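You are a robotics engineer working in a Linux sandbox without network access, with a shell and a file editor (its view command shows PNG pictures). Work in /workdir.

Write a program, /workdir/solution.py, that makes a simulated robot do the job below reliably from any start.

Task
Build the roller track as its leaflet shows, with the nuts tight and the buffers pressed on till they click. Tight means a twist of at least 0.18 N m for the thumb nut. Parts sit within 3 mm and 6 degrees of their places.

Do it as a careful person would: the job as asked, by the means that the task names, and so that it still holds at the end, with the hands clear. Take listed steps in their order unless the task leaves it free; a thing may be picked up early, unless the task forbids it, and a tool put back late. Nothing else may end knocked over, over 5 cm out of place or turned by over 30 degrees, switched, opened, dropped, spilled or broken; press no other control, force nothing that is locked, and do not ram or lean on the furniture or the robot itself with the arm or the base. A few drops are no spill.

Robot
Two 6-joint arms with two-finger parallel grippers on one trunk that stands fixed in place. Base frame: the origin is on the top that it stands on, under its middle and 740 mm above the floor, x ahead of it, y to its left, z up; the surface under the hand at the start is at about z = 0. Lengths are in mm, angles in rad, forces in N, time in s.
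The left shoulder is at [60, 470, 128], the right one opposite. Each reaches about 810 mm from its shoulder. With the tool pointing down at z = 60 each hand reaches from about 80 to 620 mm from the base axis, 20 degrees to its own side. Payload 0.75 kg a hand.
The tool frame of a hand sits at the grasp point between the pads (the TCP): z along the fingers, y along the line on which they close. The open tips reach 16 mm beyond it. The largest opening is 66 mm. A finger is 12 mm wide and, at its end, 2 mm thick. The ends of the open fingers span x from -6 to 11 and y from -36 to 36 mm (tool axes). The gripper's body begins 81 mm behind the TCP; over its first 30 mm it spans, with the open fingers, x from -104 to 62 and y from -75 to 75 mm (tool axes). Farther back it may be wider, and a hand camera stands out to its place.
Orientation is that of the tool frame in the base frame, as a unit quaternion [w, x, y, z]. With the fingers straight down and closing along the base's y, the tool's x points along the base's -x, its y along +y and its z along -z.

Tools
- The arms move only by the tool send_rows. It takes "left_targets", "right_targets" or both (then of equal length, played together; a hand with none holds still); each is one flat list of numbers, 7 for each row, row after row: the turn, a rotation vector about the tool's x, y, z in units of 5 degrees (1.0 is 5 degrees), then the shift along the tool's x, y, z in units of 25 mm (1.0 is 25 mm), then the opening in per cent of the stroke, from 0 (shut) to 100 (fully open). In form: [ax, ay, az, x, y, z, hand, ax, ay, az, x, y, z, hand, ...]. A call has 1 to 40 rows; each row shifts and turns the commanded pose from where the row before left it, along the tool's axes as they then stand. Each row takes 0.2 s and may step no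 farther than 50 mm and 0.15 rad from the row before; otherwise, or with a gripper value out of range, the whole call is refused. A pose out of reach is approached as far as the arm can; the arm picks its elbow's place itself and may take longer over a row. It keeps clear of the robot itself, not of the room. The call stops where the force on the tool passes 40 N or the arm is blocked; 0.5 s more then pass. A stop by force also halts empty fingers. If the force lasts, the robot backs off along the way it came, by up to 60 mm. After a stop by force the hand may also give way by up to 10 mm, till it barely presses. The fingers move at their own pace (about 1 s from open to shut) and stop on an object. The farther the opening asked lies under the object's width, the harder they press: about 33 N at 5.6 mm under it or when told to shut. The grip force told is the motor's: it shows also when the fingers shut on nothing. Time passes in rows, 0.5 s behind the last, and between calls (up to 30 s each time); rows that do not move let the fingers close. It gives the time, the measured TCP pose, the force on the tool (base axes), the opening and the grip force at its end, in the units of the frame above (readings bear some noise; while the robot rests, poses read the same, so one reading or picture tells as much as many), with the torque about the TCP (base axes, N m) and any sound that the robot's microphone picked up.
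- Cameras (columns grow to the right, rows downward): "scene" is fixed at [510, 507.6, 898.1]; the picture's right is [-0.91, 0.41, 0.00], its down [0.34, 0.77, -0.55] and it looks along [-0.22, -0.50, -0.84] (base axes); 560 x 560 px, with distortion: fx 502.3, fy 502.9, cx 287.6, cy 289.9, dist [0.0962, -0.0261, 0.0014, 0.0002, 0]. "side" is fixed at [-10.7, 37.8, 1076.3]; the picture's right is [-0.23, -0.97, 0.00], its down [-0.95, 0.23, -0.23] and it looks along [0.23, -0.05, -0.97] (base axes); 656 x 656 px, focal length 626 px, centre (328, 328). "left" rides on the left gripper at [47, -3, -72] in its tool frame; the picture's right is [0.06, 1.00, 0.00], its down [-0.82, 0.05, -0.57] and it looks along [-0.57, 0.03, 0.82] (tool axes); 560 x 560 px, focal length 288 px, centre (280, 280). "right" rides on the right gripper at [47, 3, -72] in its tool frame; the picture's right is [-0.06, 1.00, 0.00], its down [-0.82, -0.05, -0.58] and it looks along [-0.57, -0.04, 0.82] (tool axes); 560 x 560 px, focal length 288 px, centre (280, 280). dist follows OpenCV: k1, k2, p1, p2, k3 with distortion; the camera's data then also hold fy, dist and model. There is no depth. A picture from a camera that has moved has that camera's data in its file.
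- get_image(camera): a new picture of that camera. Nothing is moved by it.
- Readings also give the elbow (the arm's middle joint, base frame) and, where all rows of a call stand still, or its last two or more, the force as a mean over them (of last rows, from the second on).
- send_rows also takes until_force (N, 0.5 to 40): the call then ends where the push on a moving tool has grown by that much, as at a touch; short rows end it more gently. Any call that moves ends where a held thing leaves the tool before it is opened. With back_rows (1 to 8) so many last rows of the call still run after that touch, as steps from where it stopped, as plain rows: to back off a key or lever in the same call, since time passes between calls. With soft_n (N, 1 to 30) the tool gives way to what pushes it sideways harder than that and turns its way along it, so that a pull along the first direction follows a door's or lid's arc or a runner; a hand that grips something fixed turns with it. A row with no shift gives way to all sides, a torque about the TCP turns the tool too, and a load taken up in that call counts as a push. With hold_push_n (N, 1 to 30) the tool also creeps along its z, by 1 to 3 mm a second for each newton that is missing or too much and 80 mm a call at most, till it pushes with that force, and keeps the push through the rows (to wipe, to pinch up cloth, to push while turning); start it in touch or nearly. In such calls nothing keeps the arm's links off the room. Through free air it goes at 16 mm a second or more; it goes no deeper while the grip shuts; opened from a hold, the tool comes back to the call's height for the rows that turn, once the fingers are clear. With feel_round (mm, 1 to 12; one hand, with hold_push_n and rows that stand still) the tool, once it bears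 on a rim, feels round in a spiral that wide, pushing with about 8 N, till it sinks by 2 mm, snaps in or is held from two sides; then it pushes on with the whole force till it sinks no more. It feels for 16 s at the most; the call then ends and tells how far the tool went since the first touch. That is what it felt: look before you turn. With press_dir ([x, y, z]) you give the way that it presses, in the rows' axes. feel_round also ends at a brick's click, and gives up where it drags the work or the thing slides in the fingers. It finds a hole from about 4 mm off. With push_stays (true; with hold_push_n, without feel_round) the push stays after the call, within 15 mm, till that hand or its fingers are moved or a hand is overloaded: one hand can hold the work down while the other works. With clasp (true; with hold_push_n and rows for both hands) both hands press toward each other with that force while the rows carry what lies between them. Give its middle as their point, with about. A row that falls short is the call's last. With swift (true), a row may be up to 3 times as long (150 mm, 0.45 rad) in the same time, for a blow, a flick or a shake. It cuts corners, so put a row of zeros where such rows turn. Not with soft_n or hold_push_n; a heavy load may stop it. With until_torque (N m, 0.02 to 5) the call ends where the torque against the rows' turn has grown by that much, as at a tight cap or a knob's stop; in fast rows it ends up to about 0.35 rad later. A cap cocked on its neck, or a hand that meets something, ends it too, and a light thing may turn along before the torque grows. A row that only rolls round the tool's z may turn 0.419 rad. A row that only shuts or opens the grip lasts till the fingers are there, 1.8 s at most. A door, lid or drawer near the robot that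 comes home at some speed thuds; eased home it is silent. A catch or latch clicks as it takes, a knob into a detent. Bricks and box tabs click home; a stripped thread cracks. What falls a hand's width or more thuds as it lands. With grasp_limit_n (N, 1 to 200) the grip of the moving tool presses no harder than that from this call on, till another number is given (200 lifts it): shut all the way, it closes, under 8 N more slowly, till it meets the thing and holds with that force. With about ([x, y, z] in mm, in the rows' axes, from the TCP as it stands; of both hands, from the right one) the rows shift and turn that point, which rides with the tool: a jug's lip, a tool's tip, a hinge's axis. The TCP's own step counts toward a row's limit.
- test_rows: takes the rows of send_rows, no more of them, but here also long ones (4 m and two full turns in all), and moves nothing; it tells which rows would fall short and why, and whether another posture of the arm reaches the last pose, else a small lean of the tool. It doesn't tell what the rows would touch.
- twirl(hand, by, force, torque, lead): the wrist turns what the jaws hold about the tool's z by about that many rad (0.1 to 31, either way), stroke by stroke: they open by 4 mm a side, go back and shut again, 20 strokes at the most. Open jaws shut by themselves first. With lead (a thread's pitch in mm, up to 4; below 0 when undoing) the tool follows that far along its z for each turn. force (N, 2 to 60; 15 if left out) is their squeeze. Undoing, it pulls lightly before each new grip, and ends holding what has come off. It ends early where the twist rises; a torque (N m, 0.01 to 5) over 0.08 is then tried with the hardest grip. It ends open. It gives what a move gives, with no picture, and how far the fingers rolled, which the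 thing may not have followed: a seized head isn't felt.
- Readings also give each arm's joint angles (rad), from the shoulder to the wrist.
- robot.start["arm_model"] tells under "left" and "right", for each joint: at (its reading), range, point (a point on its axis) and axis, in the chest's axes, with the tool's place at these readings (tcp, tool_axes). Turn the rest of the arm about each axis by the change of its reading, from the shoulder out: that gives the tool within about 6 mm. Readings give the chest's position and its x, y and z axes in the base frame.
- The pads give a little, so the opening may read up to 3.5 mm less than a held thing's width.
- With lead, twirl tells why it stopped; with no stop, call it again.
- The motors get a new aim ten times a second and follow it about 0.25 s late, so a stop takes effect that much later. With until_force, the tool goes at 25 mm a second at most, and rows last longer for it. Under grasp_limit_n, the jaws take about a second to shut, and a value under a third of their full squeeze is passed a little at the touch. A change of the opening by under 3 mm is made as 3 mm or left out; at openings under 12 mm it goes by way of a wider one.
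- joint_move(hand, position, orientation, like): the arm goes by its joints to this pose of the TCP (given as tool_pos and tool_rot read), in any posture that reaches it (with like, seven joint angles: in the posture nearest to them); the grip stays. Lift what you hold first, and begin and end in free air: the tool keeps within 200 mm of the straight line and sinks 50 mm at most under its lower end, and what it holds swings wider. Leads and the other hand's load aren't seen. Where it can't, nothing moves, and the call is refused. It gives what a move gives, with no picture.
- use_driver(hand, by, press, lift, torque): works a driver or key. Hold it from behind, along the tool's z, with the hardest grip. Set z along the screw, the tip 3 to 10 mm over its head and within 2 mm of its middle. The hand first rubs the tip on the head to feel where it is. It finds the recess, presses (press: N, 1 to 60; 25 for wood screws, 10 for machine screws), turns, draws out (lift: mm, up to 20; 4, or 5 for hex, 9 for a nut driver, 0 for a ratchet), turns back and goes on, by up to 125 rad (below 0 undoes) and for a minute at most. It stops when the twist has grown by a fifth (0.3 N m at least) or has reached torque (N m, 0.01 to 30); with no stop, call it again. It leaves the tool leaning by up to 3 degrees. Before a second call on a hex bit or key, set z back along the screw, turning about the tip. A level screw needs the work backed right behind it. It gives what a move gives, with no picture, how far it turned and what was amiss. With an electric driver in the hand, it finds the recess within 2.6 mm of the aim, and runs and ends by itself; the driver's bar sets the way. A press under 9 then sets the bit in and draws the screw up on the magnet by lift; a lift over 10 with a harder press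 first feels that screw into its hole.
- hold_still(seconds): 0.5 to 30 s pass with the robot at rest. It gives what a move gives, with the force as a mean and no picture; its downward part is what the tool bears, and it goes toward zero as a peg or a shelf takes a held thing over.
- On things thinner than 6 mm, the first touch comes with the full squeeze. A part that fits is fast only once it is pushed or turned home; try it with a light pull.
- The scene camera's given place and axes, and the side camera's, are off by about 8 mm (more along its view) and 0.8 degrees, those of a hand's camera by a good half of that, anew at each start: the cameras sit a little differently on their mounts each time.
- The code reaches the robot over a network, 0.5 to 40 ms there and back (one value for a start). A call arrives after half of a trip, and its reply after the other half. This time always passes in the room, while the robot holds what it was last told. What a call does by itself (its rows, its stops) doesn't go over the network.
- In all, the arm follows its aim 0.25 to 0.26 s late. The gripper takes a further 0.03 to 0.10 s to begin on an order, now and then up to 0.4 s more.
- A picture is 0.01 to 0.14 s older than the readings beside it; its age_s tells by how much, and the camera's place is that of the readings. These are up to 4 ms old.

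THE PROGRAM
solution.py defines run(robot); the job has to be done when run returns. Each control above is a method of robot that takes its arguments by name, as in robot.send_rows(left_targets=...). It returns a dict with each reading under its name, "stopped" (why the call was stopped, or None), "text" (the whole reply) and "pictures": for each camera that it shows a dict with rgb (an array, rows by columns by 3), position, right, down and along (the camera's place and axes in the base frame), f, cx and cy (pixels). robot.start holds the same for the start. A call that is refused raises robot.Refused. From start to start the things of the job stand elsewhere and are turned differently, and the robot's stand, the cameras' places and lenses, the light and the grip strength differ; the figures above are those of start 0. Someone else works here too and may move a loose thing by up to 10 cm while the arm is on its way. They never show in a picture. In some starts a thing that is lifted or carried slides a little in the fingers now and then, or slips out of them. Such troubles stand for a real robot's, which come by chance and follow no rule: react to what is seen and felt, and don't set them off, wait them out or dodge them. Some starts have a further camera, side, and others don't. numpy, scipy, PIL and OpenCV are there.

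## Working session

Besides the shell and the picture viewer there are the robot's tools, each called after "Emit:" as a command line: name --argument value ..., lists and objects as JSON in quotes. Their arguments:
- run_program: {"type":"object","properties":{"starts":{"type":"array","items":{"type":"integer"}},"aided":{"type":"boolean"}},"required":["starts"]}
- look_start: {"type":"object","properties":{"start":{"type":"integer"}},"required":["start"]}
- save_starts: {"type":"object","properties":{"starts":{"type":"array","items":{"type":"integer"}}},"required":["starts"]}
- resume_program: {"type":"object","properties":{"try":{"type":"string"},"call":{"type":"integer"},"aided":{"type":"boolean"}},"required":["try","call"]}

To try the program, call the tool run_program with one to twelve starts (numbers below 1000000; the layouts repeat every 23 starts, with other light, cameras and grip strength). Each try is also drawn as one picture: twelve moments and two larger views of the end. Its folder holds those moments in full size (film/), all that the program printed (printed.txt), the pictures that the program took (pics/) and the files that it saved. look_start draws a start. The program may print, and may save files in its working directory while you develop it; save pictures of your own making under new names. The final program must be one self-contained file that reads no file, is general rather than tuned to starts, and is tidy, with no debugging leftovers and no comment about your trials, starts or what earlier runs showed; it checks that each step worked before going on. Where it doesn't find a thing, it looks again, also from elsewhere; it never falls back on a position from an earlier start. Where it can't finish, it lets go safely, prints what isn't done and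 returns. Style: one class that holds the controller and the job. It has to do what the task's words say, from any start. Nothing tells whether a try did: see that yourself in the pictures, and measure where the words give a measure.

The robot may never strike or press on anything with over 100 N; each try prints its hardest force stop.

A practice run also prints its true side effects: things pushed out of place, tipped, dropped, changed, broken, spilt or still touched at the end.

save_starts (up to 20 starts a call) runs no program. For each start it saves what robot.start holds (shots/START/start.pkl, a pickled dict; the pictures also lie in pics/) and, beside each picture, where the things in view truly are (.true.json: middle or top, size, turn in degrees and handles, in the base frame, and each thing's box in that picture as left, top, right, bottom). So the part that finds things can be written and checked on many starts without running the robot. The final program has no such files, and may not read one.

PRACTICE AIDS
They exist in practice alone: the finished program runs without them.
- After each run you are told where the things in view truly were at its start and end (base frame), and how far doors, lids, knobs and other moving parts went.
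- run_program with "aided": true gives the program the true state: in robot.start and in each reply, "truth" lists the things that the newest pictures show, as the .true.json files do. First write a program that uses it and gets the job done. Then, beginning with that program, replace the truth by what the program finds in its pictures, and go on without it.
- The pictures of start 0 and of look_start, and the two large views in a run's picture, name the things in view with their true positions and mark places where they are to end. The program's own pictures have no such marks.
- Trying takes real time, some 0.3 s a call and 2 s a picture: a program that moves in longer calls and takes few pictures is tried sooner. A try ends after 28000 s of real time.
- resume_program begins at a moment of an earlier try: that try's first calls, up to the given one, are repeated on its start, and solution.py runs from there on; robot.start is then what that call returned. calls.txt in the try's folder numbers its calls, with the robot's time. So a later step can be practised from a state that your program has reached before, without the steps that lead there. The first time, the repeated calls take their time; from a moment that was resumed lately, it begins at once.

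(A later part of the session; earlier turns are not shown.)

```bash
cd /workdir/dev; wc -l src/*.py; cat src/1_geometry.py src/2_shapes.py
```

```text
  192 src/1_geometry.py
  247 src/2_shapes.py
  244 src/3_vision.py
  221 src/4_motion.py
  281 src/5_finding.py
   94 src/6_planning.py
  270 src/7_job.py
    3 src/9_end.py
 1552 total
"""Build the roller track in the leaflet's order: rollers, buffers, stop plate, rails, thumb nuts, flag.

The arms are first calibrated on pictures of the track's frame. Each part is then found by its colour, measured by
fitting its edges, carried by whichever arm reaches (with a stop on the way where one grip won't do), set in and
checked in a new picture. Lengths are in mm and angles in rad; a pose is a 4 x 4 matrix.
"""
import functools
import itertools
from types import SimpleNamespace as Record

import cv2
import numpy as np
from numpy.linalg import inv, norm
from scipy.spatial.distance import cdist
from scipy.spatial.transform import Rotation

X, Y, Z = np.eye(3)
DEG = np.pi / 180


# ------------------------------------------------------------------------------------------------ rigid motions

def shift(*vector):
    pose = np.eye(4)
    pose[:3, 3] = np.ravel(vector)
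    return pose


def turn(vector):
    pose = np.eye(4)
    pose[:3, :3] = cv2.Rodrigues(np.asarray(vector, float))[0]
    return pose


def twist(six):
    """The pose for a shift and a rotation vector."""
    return shift(six[:3]) @ turn(six[3:])


def untwist(pose):
    return np.r_[pose[:3, 3], Rotation.from_matrix(pose[:3, :3]).as_rotvec()]


def apply(pose, points):
    return np.asarray(points, float) @ pose[:3, :3].T + pose[:3, 3]


def adjoint(pose):
    """Carries a small twist from a pose's own axes into those of its parent."""
    out = np.kron(np.eye(2), pose[:3, :3])
    out[:3, 3:] = np.cross(pose[:3, 3], pose[:3, :3].T).T
    return out


def spread(sigmas, axes):
    """The covariance of a twist whose six standard deviations are given along other axes."""
    carry = adjoint(axes)
    return carry @ np.diag(np.square(sigmas)) @ carry.T


def facing(pose):
    """A pose's rotation alone."""
    return shift(-pose[:3, 3]) @ pose


def upright(pose):
    """The pose on the table with the same place and heading."""
    return shift(*pose[:2, 3], 0) @ turn(Z * np.arctan2(pose[1, 0], pose[0, 0]))


def offset(one, other):
    """How far two poses are apart, counting a degree as a millimetre."""
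    return norm(untwist(inv(one) @ other) * (1, 1, 1, 57, 57, 57))


def between(start, end, share):
    return shift((end[:3, 3] - start[:3, 3]) * share) @ start @ turn(untwist(inv(start) @ end)[3:] * share)


# ------------------------------------------------------------------------------------------------------ the arms

DOWN = np.diag([-1., 1, -1, 1])
SIDE = {"left": -1, "right": 1}
OTHER = {"left": "right", "right": "left"}
SHOULDER = {"left": np.array([60., 470, 128]), "right": np.array([60., -470, 128])}
UPPER_ARM, FOREARM, HAND = np.array([59.5, 0, 300]), 300., 199.7
JOINT_LOW = np.array([-2.9, -1.7, 0.55, -2.9, 0.25, -2.97])
JOINT_HIGH = np.array([2.9, 1.17, 2.95, 2.9, 2.13, 2.97])
RAISED, TUCKED = np.array([-0.05, 1.55, 0, 1.65]), np.array([-0.5, 1.8, 0, 1.8])     # joints 2 to 5, hand high up
PLAY = np.array([2.8, 18, 7.5, 2, 3.5, 3]) * 1e-3      # how far friction lets each joint trail its aim
SAG = np.array([0, -2, -1, 0, 0, 0]) * 1e-3            # the middle of that play
STROKE = 66.
PAD = np.array([4., 0, 8])                             # the middle of the pads, in the tool's axes
CAMERA = {"left": shift(50.5, -2, -78) @ turn(np.array([-28, -26.5, 83.5]) * DEG),
          "right": shift(51.5, 3, -77.5) @ turn(np.array([-26.8, -28.8, 90.5]) * DEG)}


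def chain(hand, joints):
    """The tool's pose at these joint angles, with each joint's axis and a point on it."""
    side = SIDE[hand]
    pose, axes, points = shift(SHOULDER[hand]), [], []
    for axis, angle, link in zip((side * Z, Y, Y, side * Z, Y, side * Z), joints,
                                 (0 * Z, UPPER_ARM, FOREARM * Z, 0 * Z, 0 * Z, HAND * Z)):
        axes.append(pose[:3, :3] @ axis)
        points.append(pose[:3, 3])
        pose = pose @ turn(axis * angle) @ shift(link)
    return pose, np.array(axes), np.array(points)


def forward(hand, joints):
    return chain(hand, joints)[0]


def jacobian(hand, joints, point=(0, 0, 0)):
    pose, axes, points = chain(hand, joints)
    return np.vstack([np.cross(axes, apply(pose, point) - points).T, axes.T])


def inverse(hand, pose):
    """The joint angles for a pose, elbow up; out of reach the arm comes out stretched."""
    side, upper = SIDE[hand], norm(UPPER_ARM)
    wrist = pose[:3, 3] - pose[:3, 2] * HAND - SHOULDER[hand]
    heading, kink = np.arctan2(wrist[1], wrist[0]), np.arctan2(UPPER_ARM[0], UPPER_ARM[2])
    bend = np.arccos(min(1, max(-1, (wrist @ wrist - upper ** 2 - FOREARM ** 2) / (2 * upper * FOREARM))))
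    lean = (np.arctan2(np.hypot(*wrist[:2]), wrist[2])
            - np.arctan2(FOREARM * np.sin(bend), upper + FOREARM * np.cos(bend)))
    rest = turn(-Y * (lean + bend)) @ turn(-Z * heading) @ pose
    return np.array([side * heading, lean - kink, bend + kink, side * np.arctan2(rest[1, 2], rest[0, 2]),
                     np.arctan2(np.hypot(*rest[:2, 2]), rest[2, 2]), side * np.arctan2(rest[2, 1], -rest[2, 0])])


def joint_room(joints):
    """How far the joints are from the nearest end of their working range."""
    return min((joints - JOINT_LOW).min(), (JOINT_HIGH - joints).min())


@functools.lru_cache(None)
def gripper_balls(gap):
    """Balls (x, y, z, radius) in the tool's axes that cover the gripper; those of its body include a margin."""
    balls = []
    for z in (16, 12, 8, 3, -3, -10, -18, -27, -37, -46, -55, -64):
        back, front, inner, outer = (np.interp(-z, (-16, 37, 52, 73), ends) for ends in
                                     ((-1.5, -22, -29, -23), (9, 20, 27, 25), (0, 5.5, 7, 7), (2.4, 25, 31, 32)))
        balls += [(x, side * (gap / 2 + y), z, (16 - z) / 20) for side in (1, -1) for y in (inner, outer)
                  for x in np.linspace(back, front, 3 if z > -5 else 5)]
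    balls += [(x, y, -87, 20) for x in (-18, 14) for y in np.linspace(-60, 60, 7)]
    balls += [(55, 0, -85, 16), (36, 0, -86, 10), (-50, 0, -122, 18), (-12, 0, -120, 36), (-10, 0, -160, 45)]
    balls += [(x, y, z, 20) for x, z in ((-78, -118), (-100, -106), (-104, -122)) for y in (-14, 14)]
    return np.array(balls + [(0, 0, -HAND, 48)])


def finger_outline(gap):
    """Sharp edges of the two fingers, by which a hand's camera finds its own place."""
    lines = []
    for side in (1, -1):
        front, back, root, low, high = (np.array((x, side * (gap / 2 + y), z)) for x, y, z in (
            (9, -0.05, 15.5), (-1.43, -0.1, 15.97), (-26.14, 6.82, -51.7), (8.54, 2.26, 14.8), (19.03, 24.84, -37)))
        lines += [(front, back, 8), (back, root, 40),
                  (low + (high - low) * 0.03, low + (high - low) * (0.9 if gap > 45 else 0.7), 30)]
    return solid(lines)


def finger_hulls(gap):
    """Corners of convex pieces that hide what lies behind the fingers."""
    blade = [(9, 0, 16), (-1.5, 0, 16), (9, 2.4, 16), (-1.5, 2.4, 16),
             (-27, 6.8, -52), (-27, 30, -52), (19.5, 25, -37), (18.5, 5.5, -37)]
    root = [(x, y, z) for x, z in ((19, -37), (25, -42), (28, -52), (24, -78), (-22, -78), (-26, -55))
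            for y in (6.5, 33)]
    return [(np.array(piece) + Y * gap / 2) * (1, side, 1) for piece in (blade, root) for side in (1, -1)]


def apart(balls, others):
    """The least distance between two sets of balls."""
    return (cdist(balls[:, :3], others[:, :3]) - balls[:, 3:] - others[:, 3]).min()


def sweep(start, end):
    """Postures from one to another, all joints turning evenly, about a centimetre apart."""
    return np.linspace(start, end, int(norm((end - start) * (550, 550, 400, 200, 200, 150)) / 10) + 2)


def paced(hand, postures):
    """The postures of a leg at which rows end: gently at both ends, and within a row's limits."""
    poses = [forward(hand, joints) for joints in postures]
    steps = [untwist(inv(one) @ two) for one, two in zip(poses, poses[1:])]
    rows = np.cumsum([0] + [max(norm(step[:3]) / 40, norm(step[3:]) / 0.135, 1e-6) for step in steps])
    if rows[-1] < 0.01:
        return []
    marks = np.cumsum([0.5] + [1] * int(rows[-1]) + [0.5, 0.2])
    return np.transpose([np.interp(marks / marks[-1] * rows[-1], rows, angles) for angles in np.transpose(postures)])


# -------------------------------------------------------------------------------------------------------- shapes

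def solid(lines=(), rings=(), boxes=(), drums=(), fillet=None):
    """A shape: edges to look for in pictures, and the boxes and drums that it fills.

    A line is (from, to, points), a ring (axis, middle, radius, points), a box two opposite corners and a drum
    (axis, middle, radius, half length, points on each line of its outline). An axis is 0, 1 or 2.
    A fillet (height and radius of its middle line, own radius, points) rounds the top of a drum about z.
    """
    points, ways = [np.zeros((0, 3))], [np.zeros((0, 3))]
    for start, end, count in lines:
        way = np.subtract(end, start)
        points.append(start + np.outer(np.arange(1, count + 1) / (count + 1), way))
        ways.append(np.tile(way / norm(way), (count, 1)))
    for axis, middle, radius, count in rings:
        angles, plane = np.arange(count) * 2 * np.pi / count, np.delete(np.eye(3), axis, 0)
        points.append(middle + radius * np.c_[np.cos(angles), np.sin(angles)] @ plane)
        ways.append(np.c_[-np.sin(angles), np.cos(angles)] @ plane)
    boxes = np.sort(np.reshape(boxes, (-1, 2, 3)).astype(float), 1)
    corners = [*boxes.reshape(-1, 3), np.zeros(3)]
    for axis, middle, radius, half, _ in drums:
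        size = np.where(np.arange(3) == axis, half, radius)
        corners += [middle - size, middle + size]
    return Record(points=np.vstack(points), ways=np.vstack(ways), boxes=boxes, drums=drums, fillet=fillet,
                  low=np.min(corners, 0), high=np.max(corners, 0))


def box_lines(low, high, counts):
    """The twelve edges of a box, with so many points on those along x, y and z."""
    lines = []
    for corner in itertools.product(*zip(low, high)):
        lines += [(corner, np.where(np.arange(3) == axis, high, corner), counts[axis])
                  for axis in range(3) if corner[axis] == low[axis]]
    return lines


def distance(shape, points, far=90.):
    """How far points (in the shape's axes) lie outside it; values above far are lower bounds."""
    def outside(excess):
        return norm(np.maximum(excess, 0), axis=-1) + np.minimum(excess.max(-1), 0)

    out = outside(np.maximum(shape.low - points, points - shape.high))
    near = out < far
    if near.any():
        points = points[near]
        gaps = [outside(np.maximum(shape.boxes[:, :1] - points, points - shape.boxes[:, 1:]))]
        for axis, middle, radius, half, _ in shape.drums:
            local = points - middle
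            gaps.append(outside(np.c_[norm(np.delete(local, axis, 1), axis=1) - radius, abs(local[:, axis]) - half]))
        out[near] = np.vstack(gaps).min(0)
    return out


def hidden(shape, points, eye, grow):
    """Which points the shape, grown by so much, hides from the eye."""
    rays = eye - points
    rays[abs(rays) < 1e-9] = 1e-9
    first = (shape.boxes[:, 0] - grow - points[:, None]) / rays[:, None]
    last = (shape.boxes[:, 1] + grow - points[:, None]) / rays[:, None]
    out = (np.minimum(first, last).max(2).clip(0) < np.maximum(first, last).min(2).clip(None, 1)).any(1)
    for axis, middle, radius, half, _ in shape.drums:
        local = points - middle
        across, way = np.delete(local, axis, 1), np.delete(rays, axis, 1)
        length = (way ** 2).sum(1)
        nearest = -(across * way).sum(1) / length
        chord = np.sqrt((nearest ** 2 - ((across ** 2).sum(1) - (radius + grow) ** 2) / length).clip(0))
        ends = np.sort([(end * (half + grow) - local[:, axis]) / rays[:, axis] for end in (-1, 1)], 0)
        out |= np.maximum(ends[0], nearest - chord).clip(0) < np.minimum(ends[1], nearest + chord).clip(None, 1)
    return out


# The frame's axes: x toward the buffer end, the flag's socket at +y, z up from the table.
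FRAME_TOP = 49.8
NOTCHES = 86.6 - 46.04 * np.arange(6)
BRAKE_NOTCHES = (0, 3)
STUDS = [(x, y) for y in (78, -78) for x in (63.57, -120.56)]
PINS = [(131.63, 32), (131.63, -32)]
PLATE_SLOT = 154.69
SOCKET = ((117.5, 72.4, FRAME_TOP), (137.85, 85.8, 71.6))


def frame_shape():
    end, top = 168.5, FRAME_TOP
    lines, rings, boxes, drums = box_lines(*SOCKET, (4, 4, 4)), [], [SOCKET], []
    cuts = [(x, 5.7, 4.37, 39.2) for x in NOTCHES[::-1]] + [(PLATE_SLOT, 4.7, 3.24, 16.5)]
    for side in (1, -1):
        inner, joint, outer = side * 65, side * 76, side * 87
        lines += [((-end, y, z), (end, y, z), count) for y, z, count in ((outer, top, 60), (outer, 0, 12))]
        for x in (end, -end):
            lines += [((x, outer, top), (x, inner, top), 8)] + [((x, y, 0), (x, y, top), 5) for y in (inner, outer)]
        boxes.append(((-end, joint, 0), (end, outer, top)))
        x = -end
        for middle, mouth, half, floor in cuts:
            lines += [((x, inner, top), (middle - mouth, inner, top), 8),
                      ((middle - half, inner, floor), (middle + half, inner, floor), 2)]
            for wall in (-1, 1):
                lines += [((middle + wall * mouth, inner, top), (middle + wall * mouth, joint, top), 3),
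                          ((middle + wall * half, inner, floor), (middle + wall * half, inner, top - 3), 2)]
            boxes += [((x, inner, 0), (middle - mouth, joint, top)),
                      ((middle - mouth, inner, 0), (middle + mouth, joint, floor))]
            x = middle + mouth
        lines.append(((x, inner, top), (end, inner, top), 2))
        boxes.append(((x, inner, 0), (end, joint, top)))
    for places, foot, tip, radius in ((STUDS, top, 76, 2.97), (PINS, 31.4, 47.9, 2.85)):
        drums += [(2, (x, y, (foot + tip - 1.5) / 2), 3.92, (tip - 1.5 - foot) / 2, 6) for x, y in places]
        rings += [(2, (x, y, tip), radius, 10) for x, y in places]
    for near, far, height in ((148.5, 114.9, 31.4), (16.3, -23.3, 19.5), (-123.8, -163.4, 19.5)):
        boxes.append(((near, -65, 0), (far, 65, height)))
        lines += [((x, -65, height), (x, 65, height), 25) for x in (near, far)]
        lines += [((near, y, height), (far, y, height), 8) for y in (-65, 65)]
    return solid(lines, rings, boxes, drums)


def roller_shape():
    rings = [(0, side * x * X, radius, count) for side in (1, -1)
             for x, radius, count in ((59.4, 13.8, 24), (62.9, 12.3, 16))]
    return solid(rings=rings, drums=[(0, 0 * X, 14, 59.4, 20), (0, 0 * X, 12.3, 62.9, 0), (0, 0 * X, 4, 74.5, 0)])


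def rail_shape():
    box = (-136, -11, -9), (136, 11, 9)
    return solid(box_lines(*box, (30, 6, 3)), [(2, (x, 0, 9), 4.5, 12) for x in (-92.07, 92.07)], [box])


def plate_shape():
    lines = [((-71, y, z), (71, y, z), 20) for y in (-3, 3) for z in (-39, 39)]
    lines += [((x, y, -35), (x, y, 35), 12) for y in (-3, 3) for x in (-75, 75)]
    return solid(lines, boxes=[((-75, -3, -39), (75, 3, 39))])


def flag_shape():
    head, stem = ((-23, -2.5, 16), (23, 2.5, 60)), ((-6, -2.5, -60), (6, 2.5, 16))
    return solid(box_lines(*head, (10, 1, 8)) + box_lines(*stem, (2, 0, 12)), boxes=[head, stem])


def nut_shape():
    return solid(rings=[(2, 9 * Z, 13.2, 24), (2, -5 * Z, 13.2, 16), (2, 9 * Z, 4.25, 20)],
                 drums=[(2, 2 * Z, 13.2, 7, 3), (2, 0 * Z, 8, 9, 0)])


def buffer_shape():
    return solid(rings=[(2, -19.9 * Z, 10.7, 32)], drums=[(2, -1.7 * Z, 10.7, 18.2, 10), (2, 0 * Z, 7.3, 19.9, 0)],
                 fillet=(16.5, 7.3, 3.4, 40))


def grid(*ranges):
    return np.array(list(itertools.product(*ranges)), float)


def spins(axis, count):
    return [turn(axis * 2 * np.pi * k / count) for k in range(count)]


def roller_kind(colour, count):
    return Record(
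        shape=roller_shape(), colour=colour, count=count, width=28, play=9, lift=26, depth=11, loose=0,
        skin=grid(range(-50, 51, 10), [0], [0]),
        balls=np.r_[grid(range(-50, 51, 10), [0], [0], [14]), grid((-70, 70), [0], [0], [4])],
        alike=[flip @ spin for flip in spins(Z, 2) for spin in spins(X, 48)],
        holds=[(0, 0, 4, 7, 0)], tilts=(0, 12, 24),
        rests=[(np.eye(4), 22, (120, 28), (22,))], falls=[(np.eye(4), 14, (120, 28), (14,))])


# For each kind of part, in axes at its middle:
#   width, play  what the fingers close on, and how much wider they open to go round it
#   lift, depth  how far above its place it is free to travel, and how far it goes into its place
#   skin, balls  points that show its colour, and balls that cover it
#   alike        turns that leave it looking the same
#   holds, tilts which point (x, z) may be held at which point (x, z) of the tool at what cost, and at what angles
#   rests        how it may lie: turn, height, size of its outline from above, heights at which it fills that outline
KINDS = {
    "steel roller": roller_kind("grey", 4),
    "brake roller": roller_kind("orange", 2),
    "buffer": Record(
        shape=buffer_shape(), colour="black", count=2, width=22, play=10, lift=30, depth=16.5, loose=5,
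        skin=grid([-4, 4], [-4, 4], [-14, 0, 14]), balls=grid([0], [0], (-9, 0, 9), [12]),
        alike=spins(Z, 24), holds=[(0, 7, 4, 10, 0), (0, 0, 4, 13, 1.5)], tilts=(0, 15, 30, 38, 45, 52, 60, 75, 90, 105, 120),
        rests=[(turn(Y * 90 * DEG), 11, (40, 22), (11,))], falls=[(np.eye(4), 20, (22, 22), (4, 36))]),
    "stop plate": Record(
        shape=plate_shape(), colour="red", count=1, width=6, play=16, lift=48, depth=33.5, loose=0,
        skin=grid(range(-66, 67, 12), [0], (-10, 10, 30)), balls=grid(range(-70, 71, 14), [0], range(-35, 36, 14), [4]),
        alike=spins(Z, 2), holds=[(0, 26, 4, 8, 0), (-30, 28, 4, 8, 0.6), (30, 28, 4, 8, 0.6)], tilts=(0, 15, 30, 42),
        rests=[(np.eye(4), 45, (150, 6), (30, 80))], falls=[]),
    "rail": Record(
        shape=rail_shape(), colour="yellow", count=2, width=22, play=11, lift=40, depth=26.2, loose=0,
        skin=grid(range(-130, 131, 20), (-6, 6), [8]), balls=grid(range(-126, 127, 14), [0], [2], [11]),
        alike=spins(Z, 2), holds=[(0, 3, 4, 8, 0), (0, 4, 4, 10, 0.5)], tilts=(0, 10, 20, 30, 40),
        rests=[(np.eye(4), 9, (272, 22), (2, 17))], falls=[]),
    "thumb nut": Record(
        shape=nut_shape(), colour="yellow", count=4, width=26.5, play=11, lift=24, depth=8.2, loose=6.2,
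        skin=grid((-7, 7), (-7, 7), (3, 8)), balls=grid([0], [0], [4], [13]),
        alike=spins(Z, 24), holds=[(0, 3.5, 0, 8, 0)], tilts=(0, 12, 24, 36),
        rests=[(np.eye(4), 9, (26, 26), (6, 17))], falls=[]),
    "flag": Record(
        shape=flag_shape(), colour="blue", count=1, width=5, play=16, lift=36, depth=21.8, loose=0,
        skin=np.r_[grid((-19, 19), [0], (20, 32, 44, 56)), grid([0], [0], range(-30, 15, 10))],
        balls=np.r_[grid((-18, 0, 18), [0], (21, 38, 55), [6]), grid([0], [0], range(-54, 15, 10), [6])],
        alike=spins(Z, 2), holds=[(0, 40, 4, 8, 0), (0, 2, 4, 8, 0.3)], tilts=(0, 15, 30, 45, 55),
        rests=[(np.eye(4), 66, (46, 5), (86, 122))], falls=[]),
}
FRAME = frame_shape()
ACROSS = turn(Z * 90 * DEG)
SLOTS = [shift(x, 0, 43.2) @ ACROSS for x in NOTCHES]
STEPS = {"steel roller": [slot for number, slot in enumerate(SLOTS) if number not in BRAKE_NOTCHES],
         "brake roller": [SLOTS[number] for number in BRAKE_NOTCHES],
         "buffer": [shift(*pin, 51.4) for pin in PINS],
         "stop plate": [shift(PLATE_SLOT, 0, 55.5) @ ACROSS],
         "rail": [shift(-28.5, y, 58.8) for y in (78, -78)],
         "thumb nut": [shift(*stud, 76.8) for stud in STUDS],
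         "flag": [shift(127.7, 79.1, 109.8)]}
LEAFLET = solid(box_lines((0, -215, 0), (1, 215, 305), (0, 40, 30)), boxes=[((0, -215, 0), (4, 215, 305))])
LEAFLET_LEAN = turn(Y * 28.6 * DEG)
TRAY = solid(boxes=[((-81, -135, 0), (81, 135, 6)), ((65, -135, 0), (81, 135, 26)), ((-65, -135, 0), (-81, 135, 26))])
HOLDERS = {"stop plate": solid(boxes=[((-50, -28, -45), (50, 28, -23)), ((-90, -28, -45), (90, 28, -39))]),
           "flag": solid(boxes=[((-13, -9.5, -66), (13, 9.5, -40)), ((-20, -28, -66), (20, 28, -60))])}
ROBOT = solid(drums=[(2, (0, 0, 30), 48, 30, 0), (2, (-8, 0, 130), 32, 130, 0), (2, (-25, 0, 400), 35, 200, 0)]
              + [(2, (60, y, half), radius, half, 0) for y in (470, -470) for radius, half in ((111, 6), (70, 60))])


STANDOFF = shift(0, 0, -60)      # from a grip back to where the hand looks at the part
NUDGES = [(0, 0), (0, 0), (1.3, 0), (-1.3, 0), (0, 1.3), (0, -1.3)]
LOOKOUTS = np.array([(440, 70), (420, 290), (240, 270), (120, -60), (130, -230), (290, -250), (450, -80), (480, -260),
                     (620, -400), (460, -430), (290, -430)], float)
END_OVER = turn(Y * np.pi)
STOPOVER = 3.                    # what changing hands or grips costs in a plan


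def carried(pose, balls):
    return np.c_[apply(pose, balls[:, :3]), balls[:, 3]]


@functools.lru_cache(None)
def grips(name):
    """The ways to hold a kind of part: its pose in the tool's axes, and a cost."""
    kind, found = KINDS[name], []
    body = gripper_balls(0)[gripper_balls(0)[:, 2] < -70]
    tilts = sorted({way * tilt for tilt in kind.tilts for way in (1, -1)})
    for (x, z, pad_x, pad_z, cost), tilt in itertools.product(kind.holds, tilts):
        grip = shift(pad_x, 0, pad_z) @ DOWN @ turn(Y * tilt * DEG) @ shift(-x, 0, -z)
        if apart(body, carried(grip, kind.balls)) > 0:
            found.append((grip, cost))
    return found


def walls(right, ahead):
    return solid(boxes=[((-500, right - 200, 0), (1000, right, 900)), ((ahead, -900, 0), (ahead + 200, 900, 900))])
```

```bash
cd /workdir/dev; cat src/3_vision.py
```

```text
# -------------------------------------------------------------------------------------------------------- vision

def make_view(picture, camera, gap, wood):
    """Prepare a hand camera's picture, given the camera's pose on the tool, the fingers' gap and the table's hue."""
    rgb = picture["rgb"].astype(np.float32)
    level = np.median(rgb[::8, ::8].sum(2)) / 3 + 10
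    soft = cv2.GaussianBlur(np.log(rgb + 0.25 * level), (0, 0), 0.7)
    dx, dy = cv2.Sobel(soft, -1, 1, 0) / 8, cv2.Sobel(soft, -1, 0, 1) / 8
    tensor = np.dstack([(dx * dx - dy * dy).sum(2), 2 * (dx * dy).sum(2), (dx * dx + dy * dy).sum(2)])
    tensor = cv2.GaussianBlur(tensor, (0, 0), 0.9)
    view = Record(image=cv2.GaussianBlur(rgb / level, (0, 0), 0.6), slopes=tensor[..., :2] / (tensor[..., 2:] + 9e-4),
                  focal=picture["f"], centre=np.array([picture["cx"], picture["cy"]]) - 0.5)
    view.wood, view.colours = colours(rgb, wood)
    gripper = np.zeros(rgb.shape[:2], np.uint8)
    gripper[-35:] = 1
    for hull in finger_hulls(gap) if gap is not None else ():
        cv2.fillConvexPoly(gripper, cv2.convexHull(project(view, apply(inv(camera), hull)).astype(np.int32)), 1)
    view.free = cv2.dilate(gripper, np.ones((7, 7), np.uint8)) == 0
    return view


def colours(rgb, wood):
    """The hue of the table's wood, found anew if it is None, and a mask for each colour, judged against it."""
    red, green, blue = np.log(cv2.GaussianBlur(rgb, (0, 0), 0.8) + 3).transpose(2, 0, 1)
    red, blue = red - green, blue - green
    if wood is None:
        brown = (abs(red - 0.25) < 0.2) & (abs(blue + 0.42) < 0.25) & (green > 3.6)
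        wood = [np.median(plane[brown]) for plane in (red, green, blue)] if brown.mean() > 0.05 else (0.22, 4.4, -0.35)
    red, blue = red - wood[0], blue - wood[2]
    cool = blue - red
    table = (abs(cool) < 0.2) & (abs(red) < 0.12) & (green > wood[1] - 0.9)
    light = green - (np.median(green[table]) if table.mean() > 0.05 else wood[1])
    return wood, {"yellow": (blue < -0.38) & (red < 0.18 - 0.2 * blue), "orange": (blue < -0.3) & (red > 0.3),
                  "red": (red > 0.5) & (blue > -0.4), "blue": cool > 1.15, "slate": (cool > 0.5) & (light > -1.3),
                  "black": (light < -0.75) & (cool > 0.2) | (light < -1.3),
                  "grey": (cool > 0.27) & (cool < 1) & (light > -0.75),
                  "white": (cool > 0.27) & (cool < 0.85) & (light > -0.25), "wood": table}


def project(view, points):
    return points[..., :2] / np.maximum(points[..., 2:], 1e-3) * view.focal + view.centre


def sample(image, pixels, border=cv2.BORDER_CONSTANT):
    return cv2.remap(image, pixels.astype(np.float32), None, cv2.INTER_LINEAR, borderMode=border)


def lookup(mask, pixels):
    """A mask's values at pixels; False at the picture's border and beyond."""
    index = np.rint(pixels.clip(0, len(mask) - 1)).astype(int)
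    return mask[index[..., 1], index[..., 0]] & (index.min(-1) >= 3) & (index.max(-1) < len(mask) - 3)


def in_sight(view, points, others):
    """Which points, in the camera's axes, are in the picture and hidden neither by the fingers nor by others."""
    seen = (points[:, 2] > 15) & lookup(view.free, project(view, points))
    for shape, pose in others:
        back = inv(pose)
        seen[seen] = ~hidden(shape, apply(back, points[seen]), back[:3, 3], 0.8)
    return seen


def visible_edges(view, shape, pose, others):
    """The edge points that show when the shape has this pose in the camera's axes, with their pixels, their
    normals in the picture and how a twist of the shape moves them along those normals."""
    eye = inv(pose)[:3, 3]
    points, ways = [shape.points], [shape.ways]
    for axis, middle, radius, half, count in shape.drums:
        along = np.eye(3)[axis]
        toward = (eye - middle) * (1 - along)
        near = min(radius / norm(toward), 1)
        toward = toward / norm(toward)
        for side in (1, -1) if count else ():
            rim = middle + radius * (near * toward + side * np.sqrt(1 - near ** 2) * np.cross(along, toward))
            points.append(rim + np.outer(np.linspace(-half, half, count + 2)[1:-1], along))
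            ways.append(np.tile(along, (count, 1)))
    if shape.fillet:
        height, radius, rounding, count = shape.fillet
        out = np.array([spin[:3, 0] for spin in spins(Z, count)])
        slope = np.arctan((radius - out @ eye) / (eye[2] - height))
        out, slope = out[slope > 0], slope[slope > 0, None]
        points.append(out * (radius + rounding * np.cos(slope)) + Z * (height + rounding * np.sin(slope)))
        ways.append(np.cross(Z, out))
    points, ways = np.vstack(points), np.vstack(ways)
    placed = apply(pose, points)
    pixels = project(view, placed)
    tangents = project(view, apply(pose, points + 0.1 * ways)) - pixels
    lengths = norm(tangents, axis=1)
    keep = lengths * placed[:, 2] > 0.025 * view.focal
    keep[keep] = in_sight(view, placed[keep], others)
    keep[keep] = ~hidden(shape, points[keep], eye, -0.25)
    points, placed, normals = points[keep], placed[keep], tangents[keep, ::-1] * (1, -1) / lengths[keep, None]
    pull = np.c_[normals, -(normals * placed[:, :2]).sum(1) / placed[:, 2]] * view.focal / placed[:, 2:] @ pose[:3, :3]
    return Record(points=points, pixels=pixels[keep], normals=normals, motion=np.c_[pull, np.cross(points, pull)])


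def edge_offsets(view, edges, reach):
    """Along each normal, where the three strongest edges of the picture lie and how much they count."""
    steps = np.arange(-reach - 1.5, reach + 1.6, 0.5)
    pixels = edges.pixels[:, None] + steps[:, None] * edges.normals[:, None]
    along = edges.normals[:, None, ::-1] * (1, -1)
    profile = sum(sample(view.image, pixels + along * k, cv2.BORDER_REPLICATE) for k in (-1, 0, 1)) / 3
    change = norm(profile[:, 2:] - profile[:, :-2], axis=2)
    before, here, after = change[:, :-2], change[:, 1:-1], change[:, 2:]
    peak = (here > before) & (here >= after) & lookup(view.free, pixels[:, 2:-2])
    offsets = steps[2:-2] + peak * 0.25 * (before - after) / np.minimum(before - 2 * here + after, -1e-9)
    strength = peak * here / (norm(profile[:, 2:-2], axis=2) + 0.4)
    best = np.argsort(-strength, 1)[:, :3]
    strength, offsets = np.take_along_axis(strength, best, 1), np.take_along_axis(offsets, best, 1)
    return offsets, strength ** 2 / (strength ** 2 + 0.025 ** 2) * np.sqrt(strength / (strength[:, :1] + 1e-9))


def refine(view, shape, guess, doubt, start, others=(), rounds=((5, 2.5), (3, 1.2), (2, 0.7))):
    """Pull a shape's edges from a start onto those of the picture, held by a guess with the covariance doubt."""
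    fit, hold = Record(pose=start, score=0., count=0, information=np.zeros((6, 6))), inv(doubt)
    for reach, width in rounds:
        edges = visible_edges(view, shape, fit.pose, others)
        if len(edges.points) < 6:
            return Record(pose=start, score=0., count=0, information=np.zeros((6, 6)))
        offsets, strength = edge_offsets(view, edges, reach)
        step, drift, scale = np.zeros(6), untwist(inv(guess) @ fit.pose), max(width, 1) ** -2
        for _ in range(6):
            weights = strength * np.exp(-0.5 * ((offsets - (edges.motion @ step)[:, None]) / width) ** 2)
            weights = weights / (weights.sum(1, keepdims=True) + 0.25) * scale
            information = (edges.motion.T * weights.sum(1)) @ edges.motion
            step = np.linalg.solve(information + hold, edges.motion.T @ (weights * offsets).sum(1) - hold @ drift)
        score = (strength * np.exp(-0.5 * (offsets - (edges.motion @ step)[:, None]) ** 2)).max(1).mean()
        fit = Record(pose=fit.pose @ twist(step), score=score, count=len(edges.points), information=information)
    return fit


def locate(view, shape, guess, doubt, others=(), tries=600):
    """The best fit of a shape near a guess: a random search on the directions of edges, then refinement."""
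    edges, random = visible_edges(view, shape, guess, others), np.random.default_rng(0)
    if len(edges.points) < 6:
        return refine(view, shape, guess, doubt, guess, others)
    chosen = random.permutation(len(edges.points))[:240]
    across, down = edges.normals[chosen].T
    wanted, root = np.c_[across ** 2 - down ** 2, 2 * across * down].astype(np.float32), np.linalg.cholesky(doubt)
    variances, axes = np.linalg.eigh(2 * root.T @ edges.motion.T @ edges.motion @ root / len(edges.points))
    reach, root, slopes = np.sqrt(variances.clip(1e-9)), root @ axes, view.slopes * view.free[..., None]

    def merit(trials, blur):
        twists = trials.reshape(-1, 6) @ root.T
        turned = edges.points[chosen] @ Rotation.from_rotvec(twists[:, 3:]).as_matrix().transpose(0, 2, 1)
        found = sample(cv2.GaussianBlur(slopes, (0, 0), blur), project(view, apply(guess, turned + twists[:, None, :3])))
        return (found * wanted).sum(2).mean(1).reshape(trials.shape[:-1]) * np.exp(-(trials ** 2).sum(-1) / 150)

    blur = float(np.clip(reach.max() / 5, 1, 4))
    trials = random.normal(size=(tries, 6))
    trials, best = trials[np.argsort(-merit(trials, blur))], []
    while len(trials) and len(best) < 20:
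        best.append(trials[0])
        trials = trials[norm((trials - trials[0]) * reach, axis=1) > 1.5 * blur]
    best = np.array(best)
    for width in np.maximum(blur * np.array([1, 0.8, 0.6, 0.5, 0.3, 0.3]), 0.7):
        trials = best[:, None] + random.normal(size=(len(best), 40, 6)) * np.minimum(0.5, 0.7 * width / reach)
        trials[:, 0] = best
        merits = merit(trials, width)
        best = trials[np.arange(len(best)), merits.argmax(1)][np.argsort(-merits.max(1))[:max(3, len(best) * 3 // 4)]]
    fits = [refine(view, shape, guess, doubt, guess @ twist(root @ trial), others) for trial in (np.zeros(6), *best)]
    return max(fits, key=lambda fit: fit.score * min(fit.count, len(edges.points) * 0.8)
               * np.exp(-norm(np.linalg.solve(root, untwist(inv(guess) @ fit.pose))) ** 2 / 300))


def relocate(view, shape, guess, doubt, others):
    """Like locate, but a shape that has plainly moved farther than the doubt allows is found too."""
    near, far = locate(view, shape, guess, doubt, others), locate(view, shape, guess, 16 * doubt, others, 2500)
    return far if far.score > near.score + 0.04 and far.count > 0.7 * near.count else near


def colour_share(view, kind, pose, others):
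    """The share of a part's visible skin that has its colour, at this pose in the camera's axes."""
    points = apply(pose, kind.skin)
    points = points[in_sight(view, points, others)]
    return lookup(view.colours[kind.colour], project(view, points)).mean() if len(points) > 1 else 0.


def hole_evidence(view, pose, others):
    """How plainly a view shows that a buffer at this pose has its hole in the end where it should be, from -1 to 1."""
    eye = inv(pose)[:3, 3]
    face, circle = 20 * np.sign(eye[2]) * Z, np.array([spin[:3, 0] for spin in spins(Z, 16)])
    points = apply(pose, [circle * radius + face for radius in (1, 2.2, 6, 7.2)]).reshape(-1, 3)
    if not in_sight(view, points, others).all():
        return 0.
    middle, rim = sample(view.image, project(view, points).reshape(2, -1, 2)).sum(2).mean(1) + 0.02
    slant, span = abs(eye[2] - face[2]) / norm(eye - face), norm(eye - face)
    return (np.clip((0.7 - middle / rim) / 0.25, -1, 1) * -np.sign(eye[2]) * np.clip((slant - 0.3) / 0.3, 0, 1)
            * min(1, 250 / span) ** 2)


MAP_CORNER, MAP_STEP = np.array([-80., -760]), 2.
MAP = np.stack(np.meshgrid(np.arange(440), np.arange(640)), -1) * MAP_STEP + MAP_CORNER


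def from_above(view, colour, heights):
    """Maps of the table: where something of this colour may stand at all these heights, and what the view covers."""
    filled = covered = cv2.circle(np.zeros(MAP.shape[:2], np.uint8),
                                  ((view.pose[:2, 3] - MAP_CORNER) / MAP_STEP).astype(int).tolist(),
                                  int(1.5 * view.pose[2, 3] / MAP_STEP), 1, -1) > 0
    lens = np.c_[np.eye(3, 2) * view.focal, [*view.centre, 1]] @ inv(view.pose)[:3]
    masks = np.dstack([view.colours[colour], view.free]).astype(np.float32)
    for height in heights:
        plane = lens @ np.c_[np.eye(4, 2) * MAP_STEP, [*MAP_CORNER, height, 1]]
        seen = cv2.warpPerspective(masks, plane, MAP.shape[1::-1], flags=cv2.INTER_LINEAR | cv2.WARP_INVERSE_MAP)
        filled, covered = filled & (seen[..., 0] > 0.4), covered & (seen[..., 1] > 0.9)
    return filled & covered, covered


def blobs(filled, size):
    """Poses on the table for the patches of a map that could be all or most of an outline of this size."""
    poses = []
    filled = cv2.morphologyEx(filled.astype(np.uint8), cv2.MORPH_OPEN, np.ones((1 + size[1] // 14 * 2,) * 2, np.uint8)
                              ) if size[0] > 100 else filled.astype(np.uint8)
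    for contour in cv2.findContours(filled, cv2.RETR_EXTERNAL, cv2.CHAIN_APPROX_SIMPLE)[0]:
        middle, sides, angle = cv2.minAreaRect(contour)
        width, length = (np.sort(sides) + 1) * MAP_STEP
        if 0.55 * size[0] < length < 1.15 * size[0] + 12 and 0.4 * size[1] < width < 1.5 * size[1] + 8:
            heading = turn(Z * (angle + 90 * (sides[0] < sides[1])) * DEG)
            pose, missing = shift(*(MAP_CORNER + np.array(middle) * MAP_STEP), 0) @ heading, (size[0] - length) / 2
            poses += [pose @ shift(x, 0, 0) for x in ((-missing, missing) if missing > 8 else (0,))]
    return poses


def frame_guesses(view, count=4):
    """Where the frame may be, from its three slate crossbars with bare wood between them."""
    slate, wood = (from_above(view, colour, (20,))[0][::2, ::2].astype(np.float32) for colour in ("slate", "wood"))
    step, found = 2 * MAP_STEP, []
    x, y = np.meshgrid(*[np.arange(-46, 47) * step] * 2)
    for angle in np.arange(0, 180, 4) * DEG:
        along, across = x * np.cos(angle) + y * np.sin(angle), y * np.cos(angle) - x * np.sin(angle)
        inside = (abs(across) < 62) & (abs(along) < 156)
        bars = inside & ((abs(along) < 18) | (abs(along) > 120))
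        match = cv2.filter2D(slate - wood, -1, (2. * bars - 1. * (inside & ~bars)).astype(np.float32),
                             borderType=cv2.BORDER_CONSTANT)
        _, best, _, place = cv2.minMaxLoc(match)
        found.append((best, shift(*(MAP_CORNER + np.array(place) * step), 0) @ turn(Z * angle)))
    poses = []
    for _, pose in sorted(found, key=lambda entry: -entry[0]):
        if all(norm(pose[:, 3] - other[:, 3]) > 25 or abs(pose[:, 0] @ other[:, 0]) < 0.98 for other in poses):
            poses.append(pose)
    return [pose @ flip @ shift(4.7, 0, 0) for pose in poses[:count] for flip in spins(Z, 2)]
```

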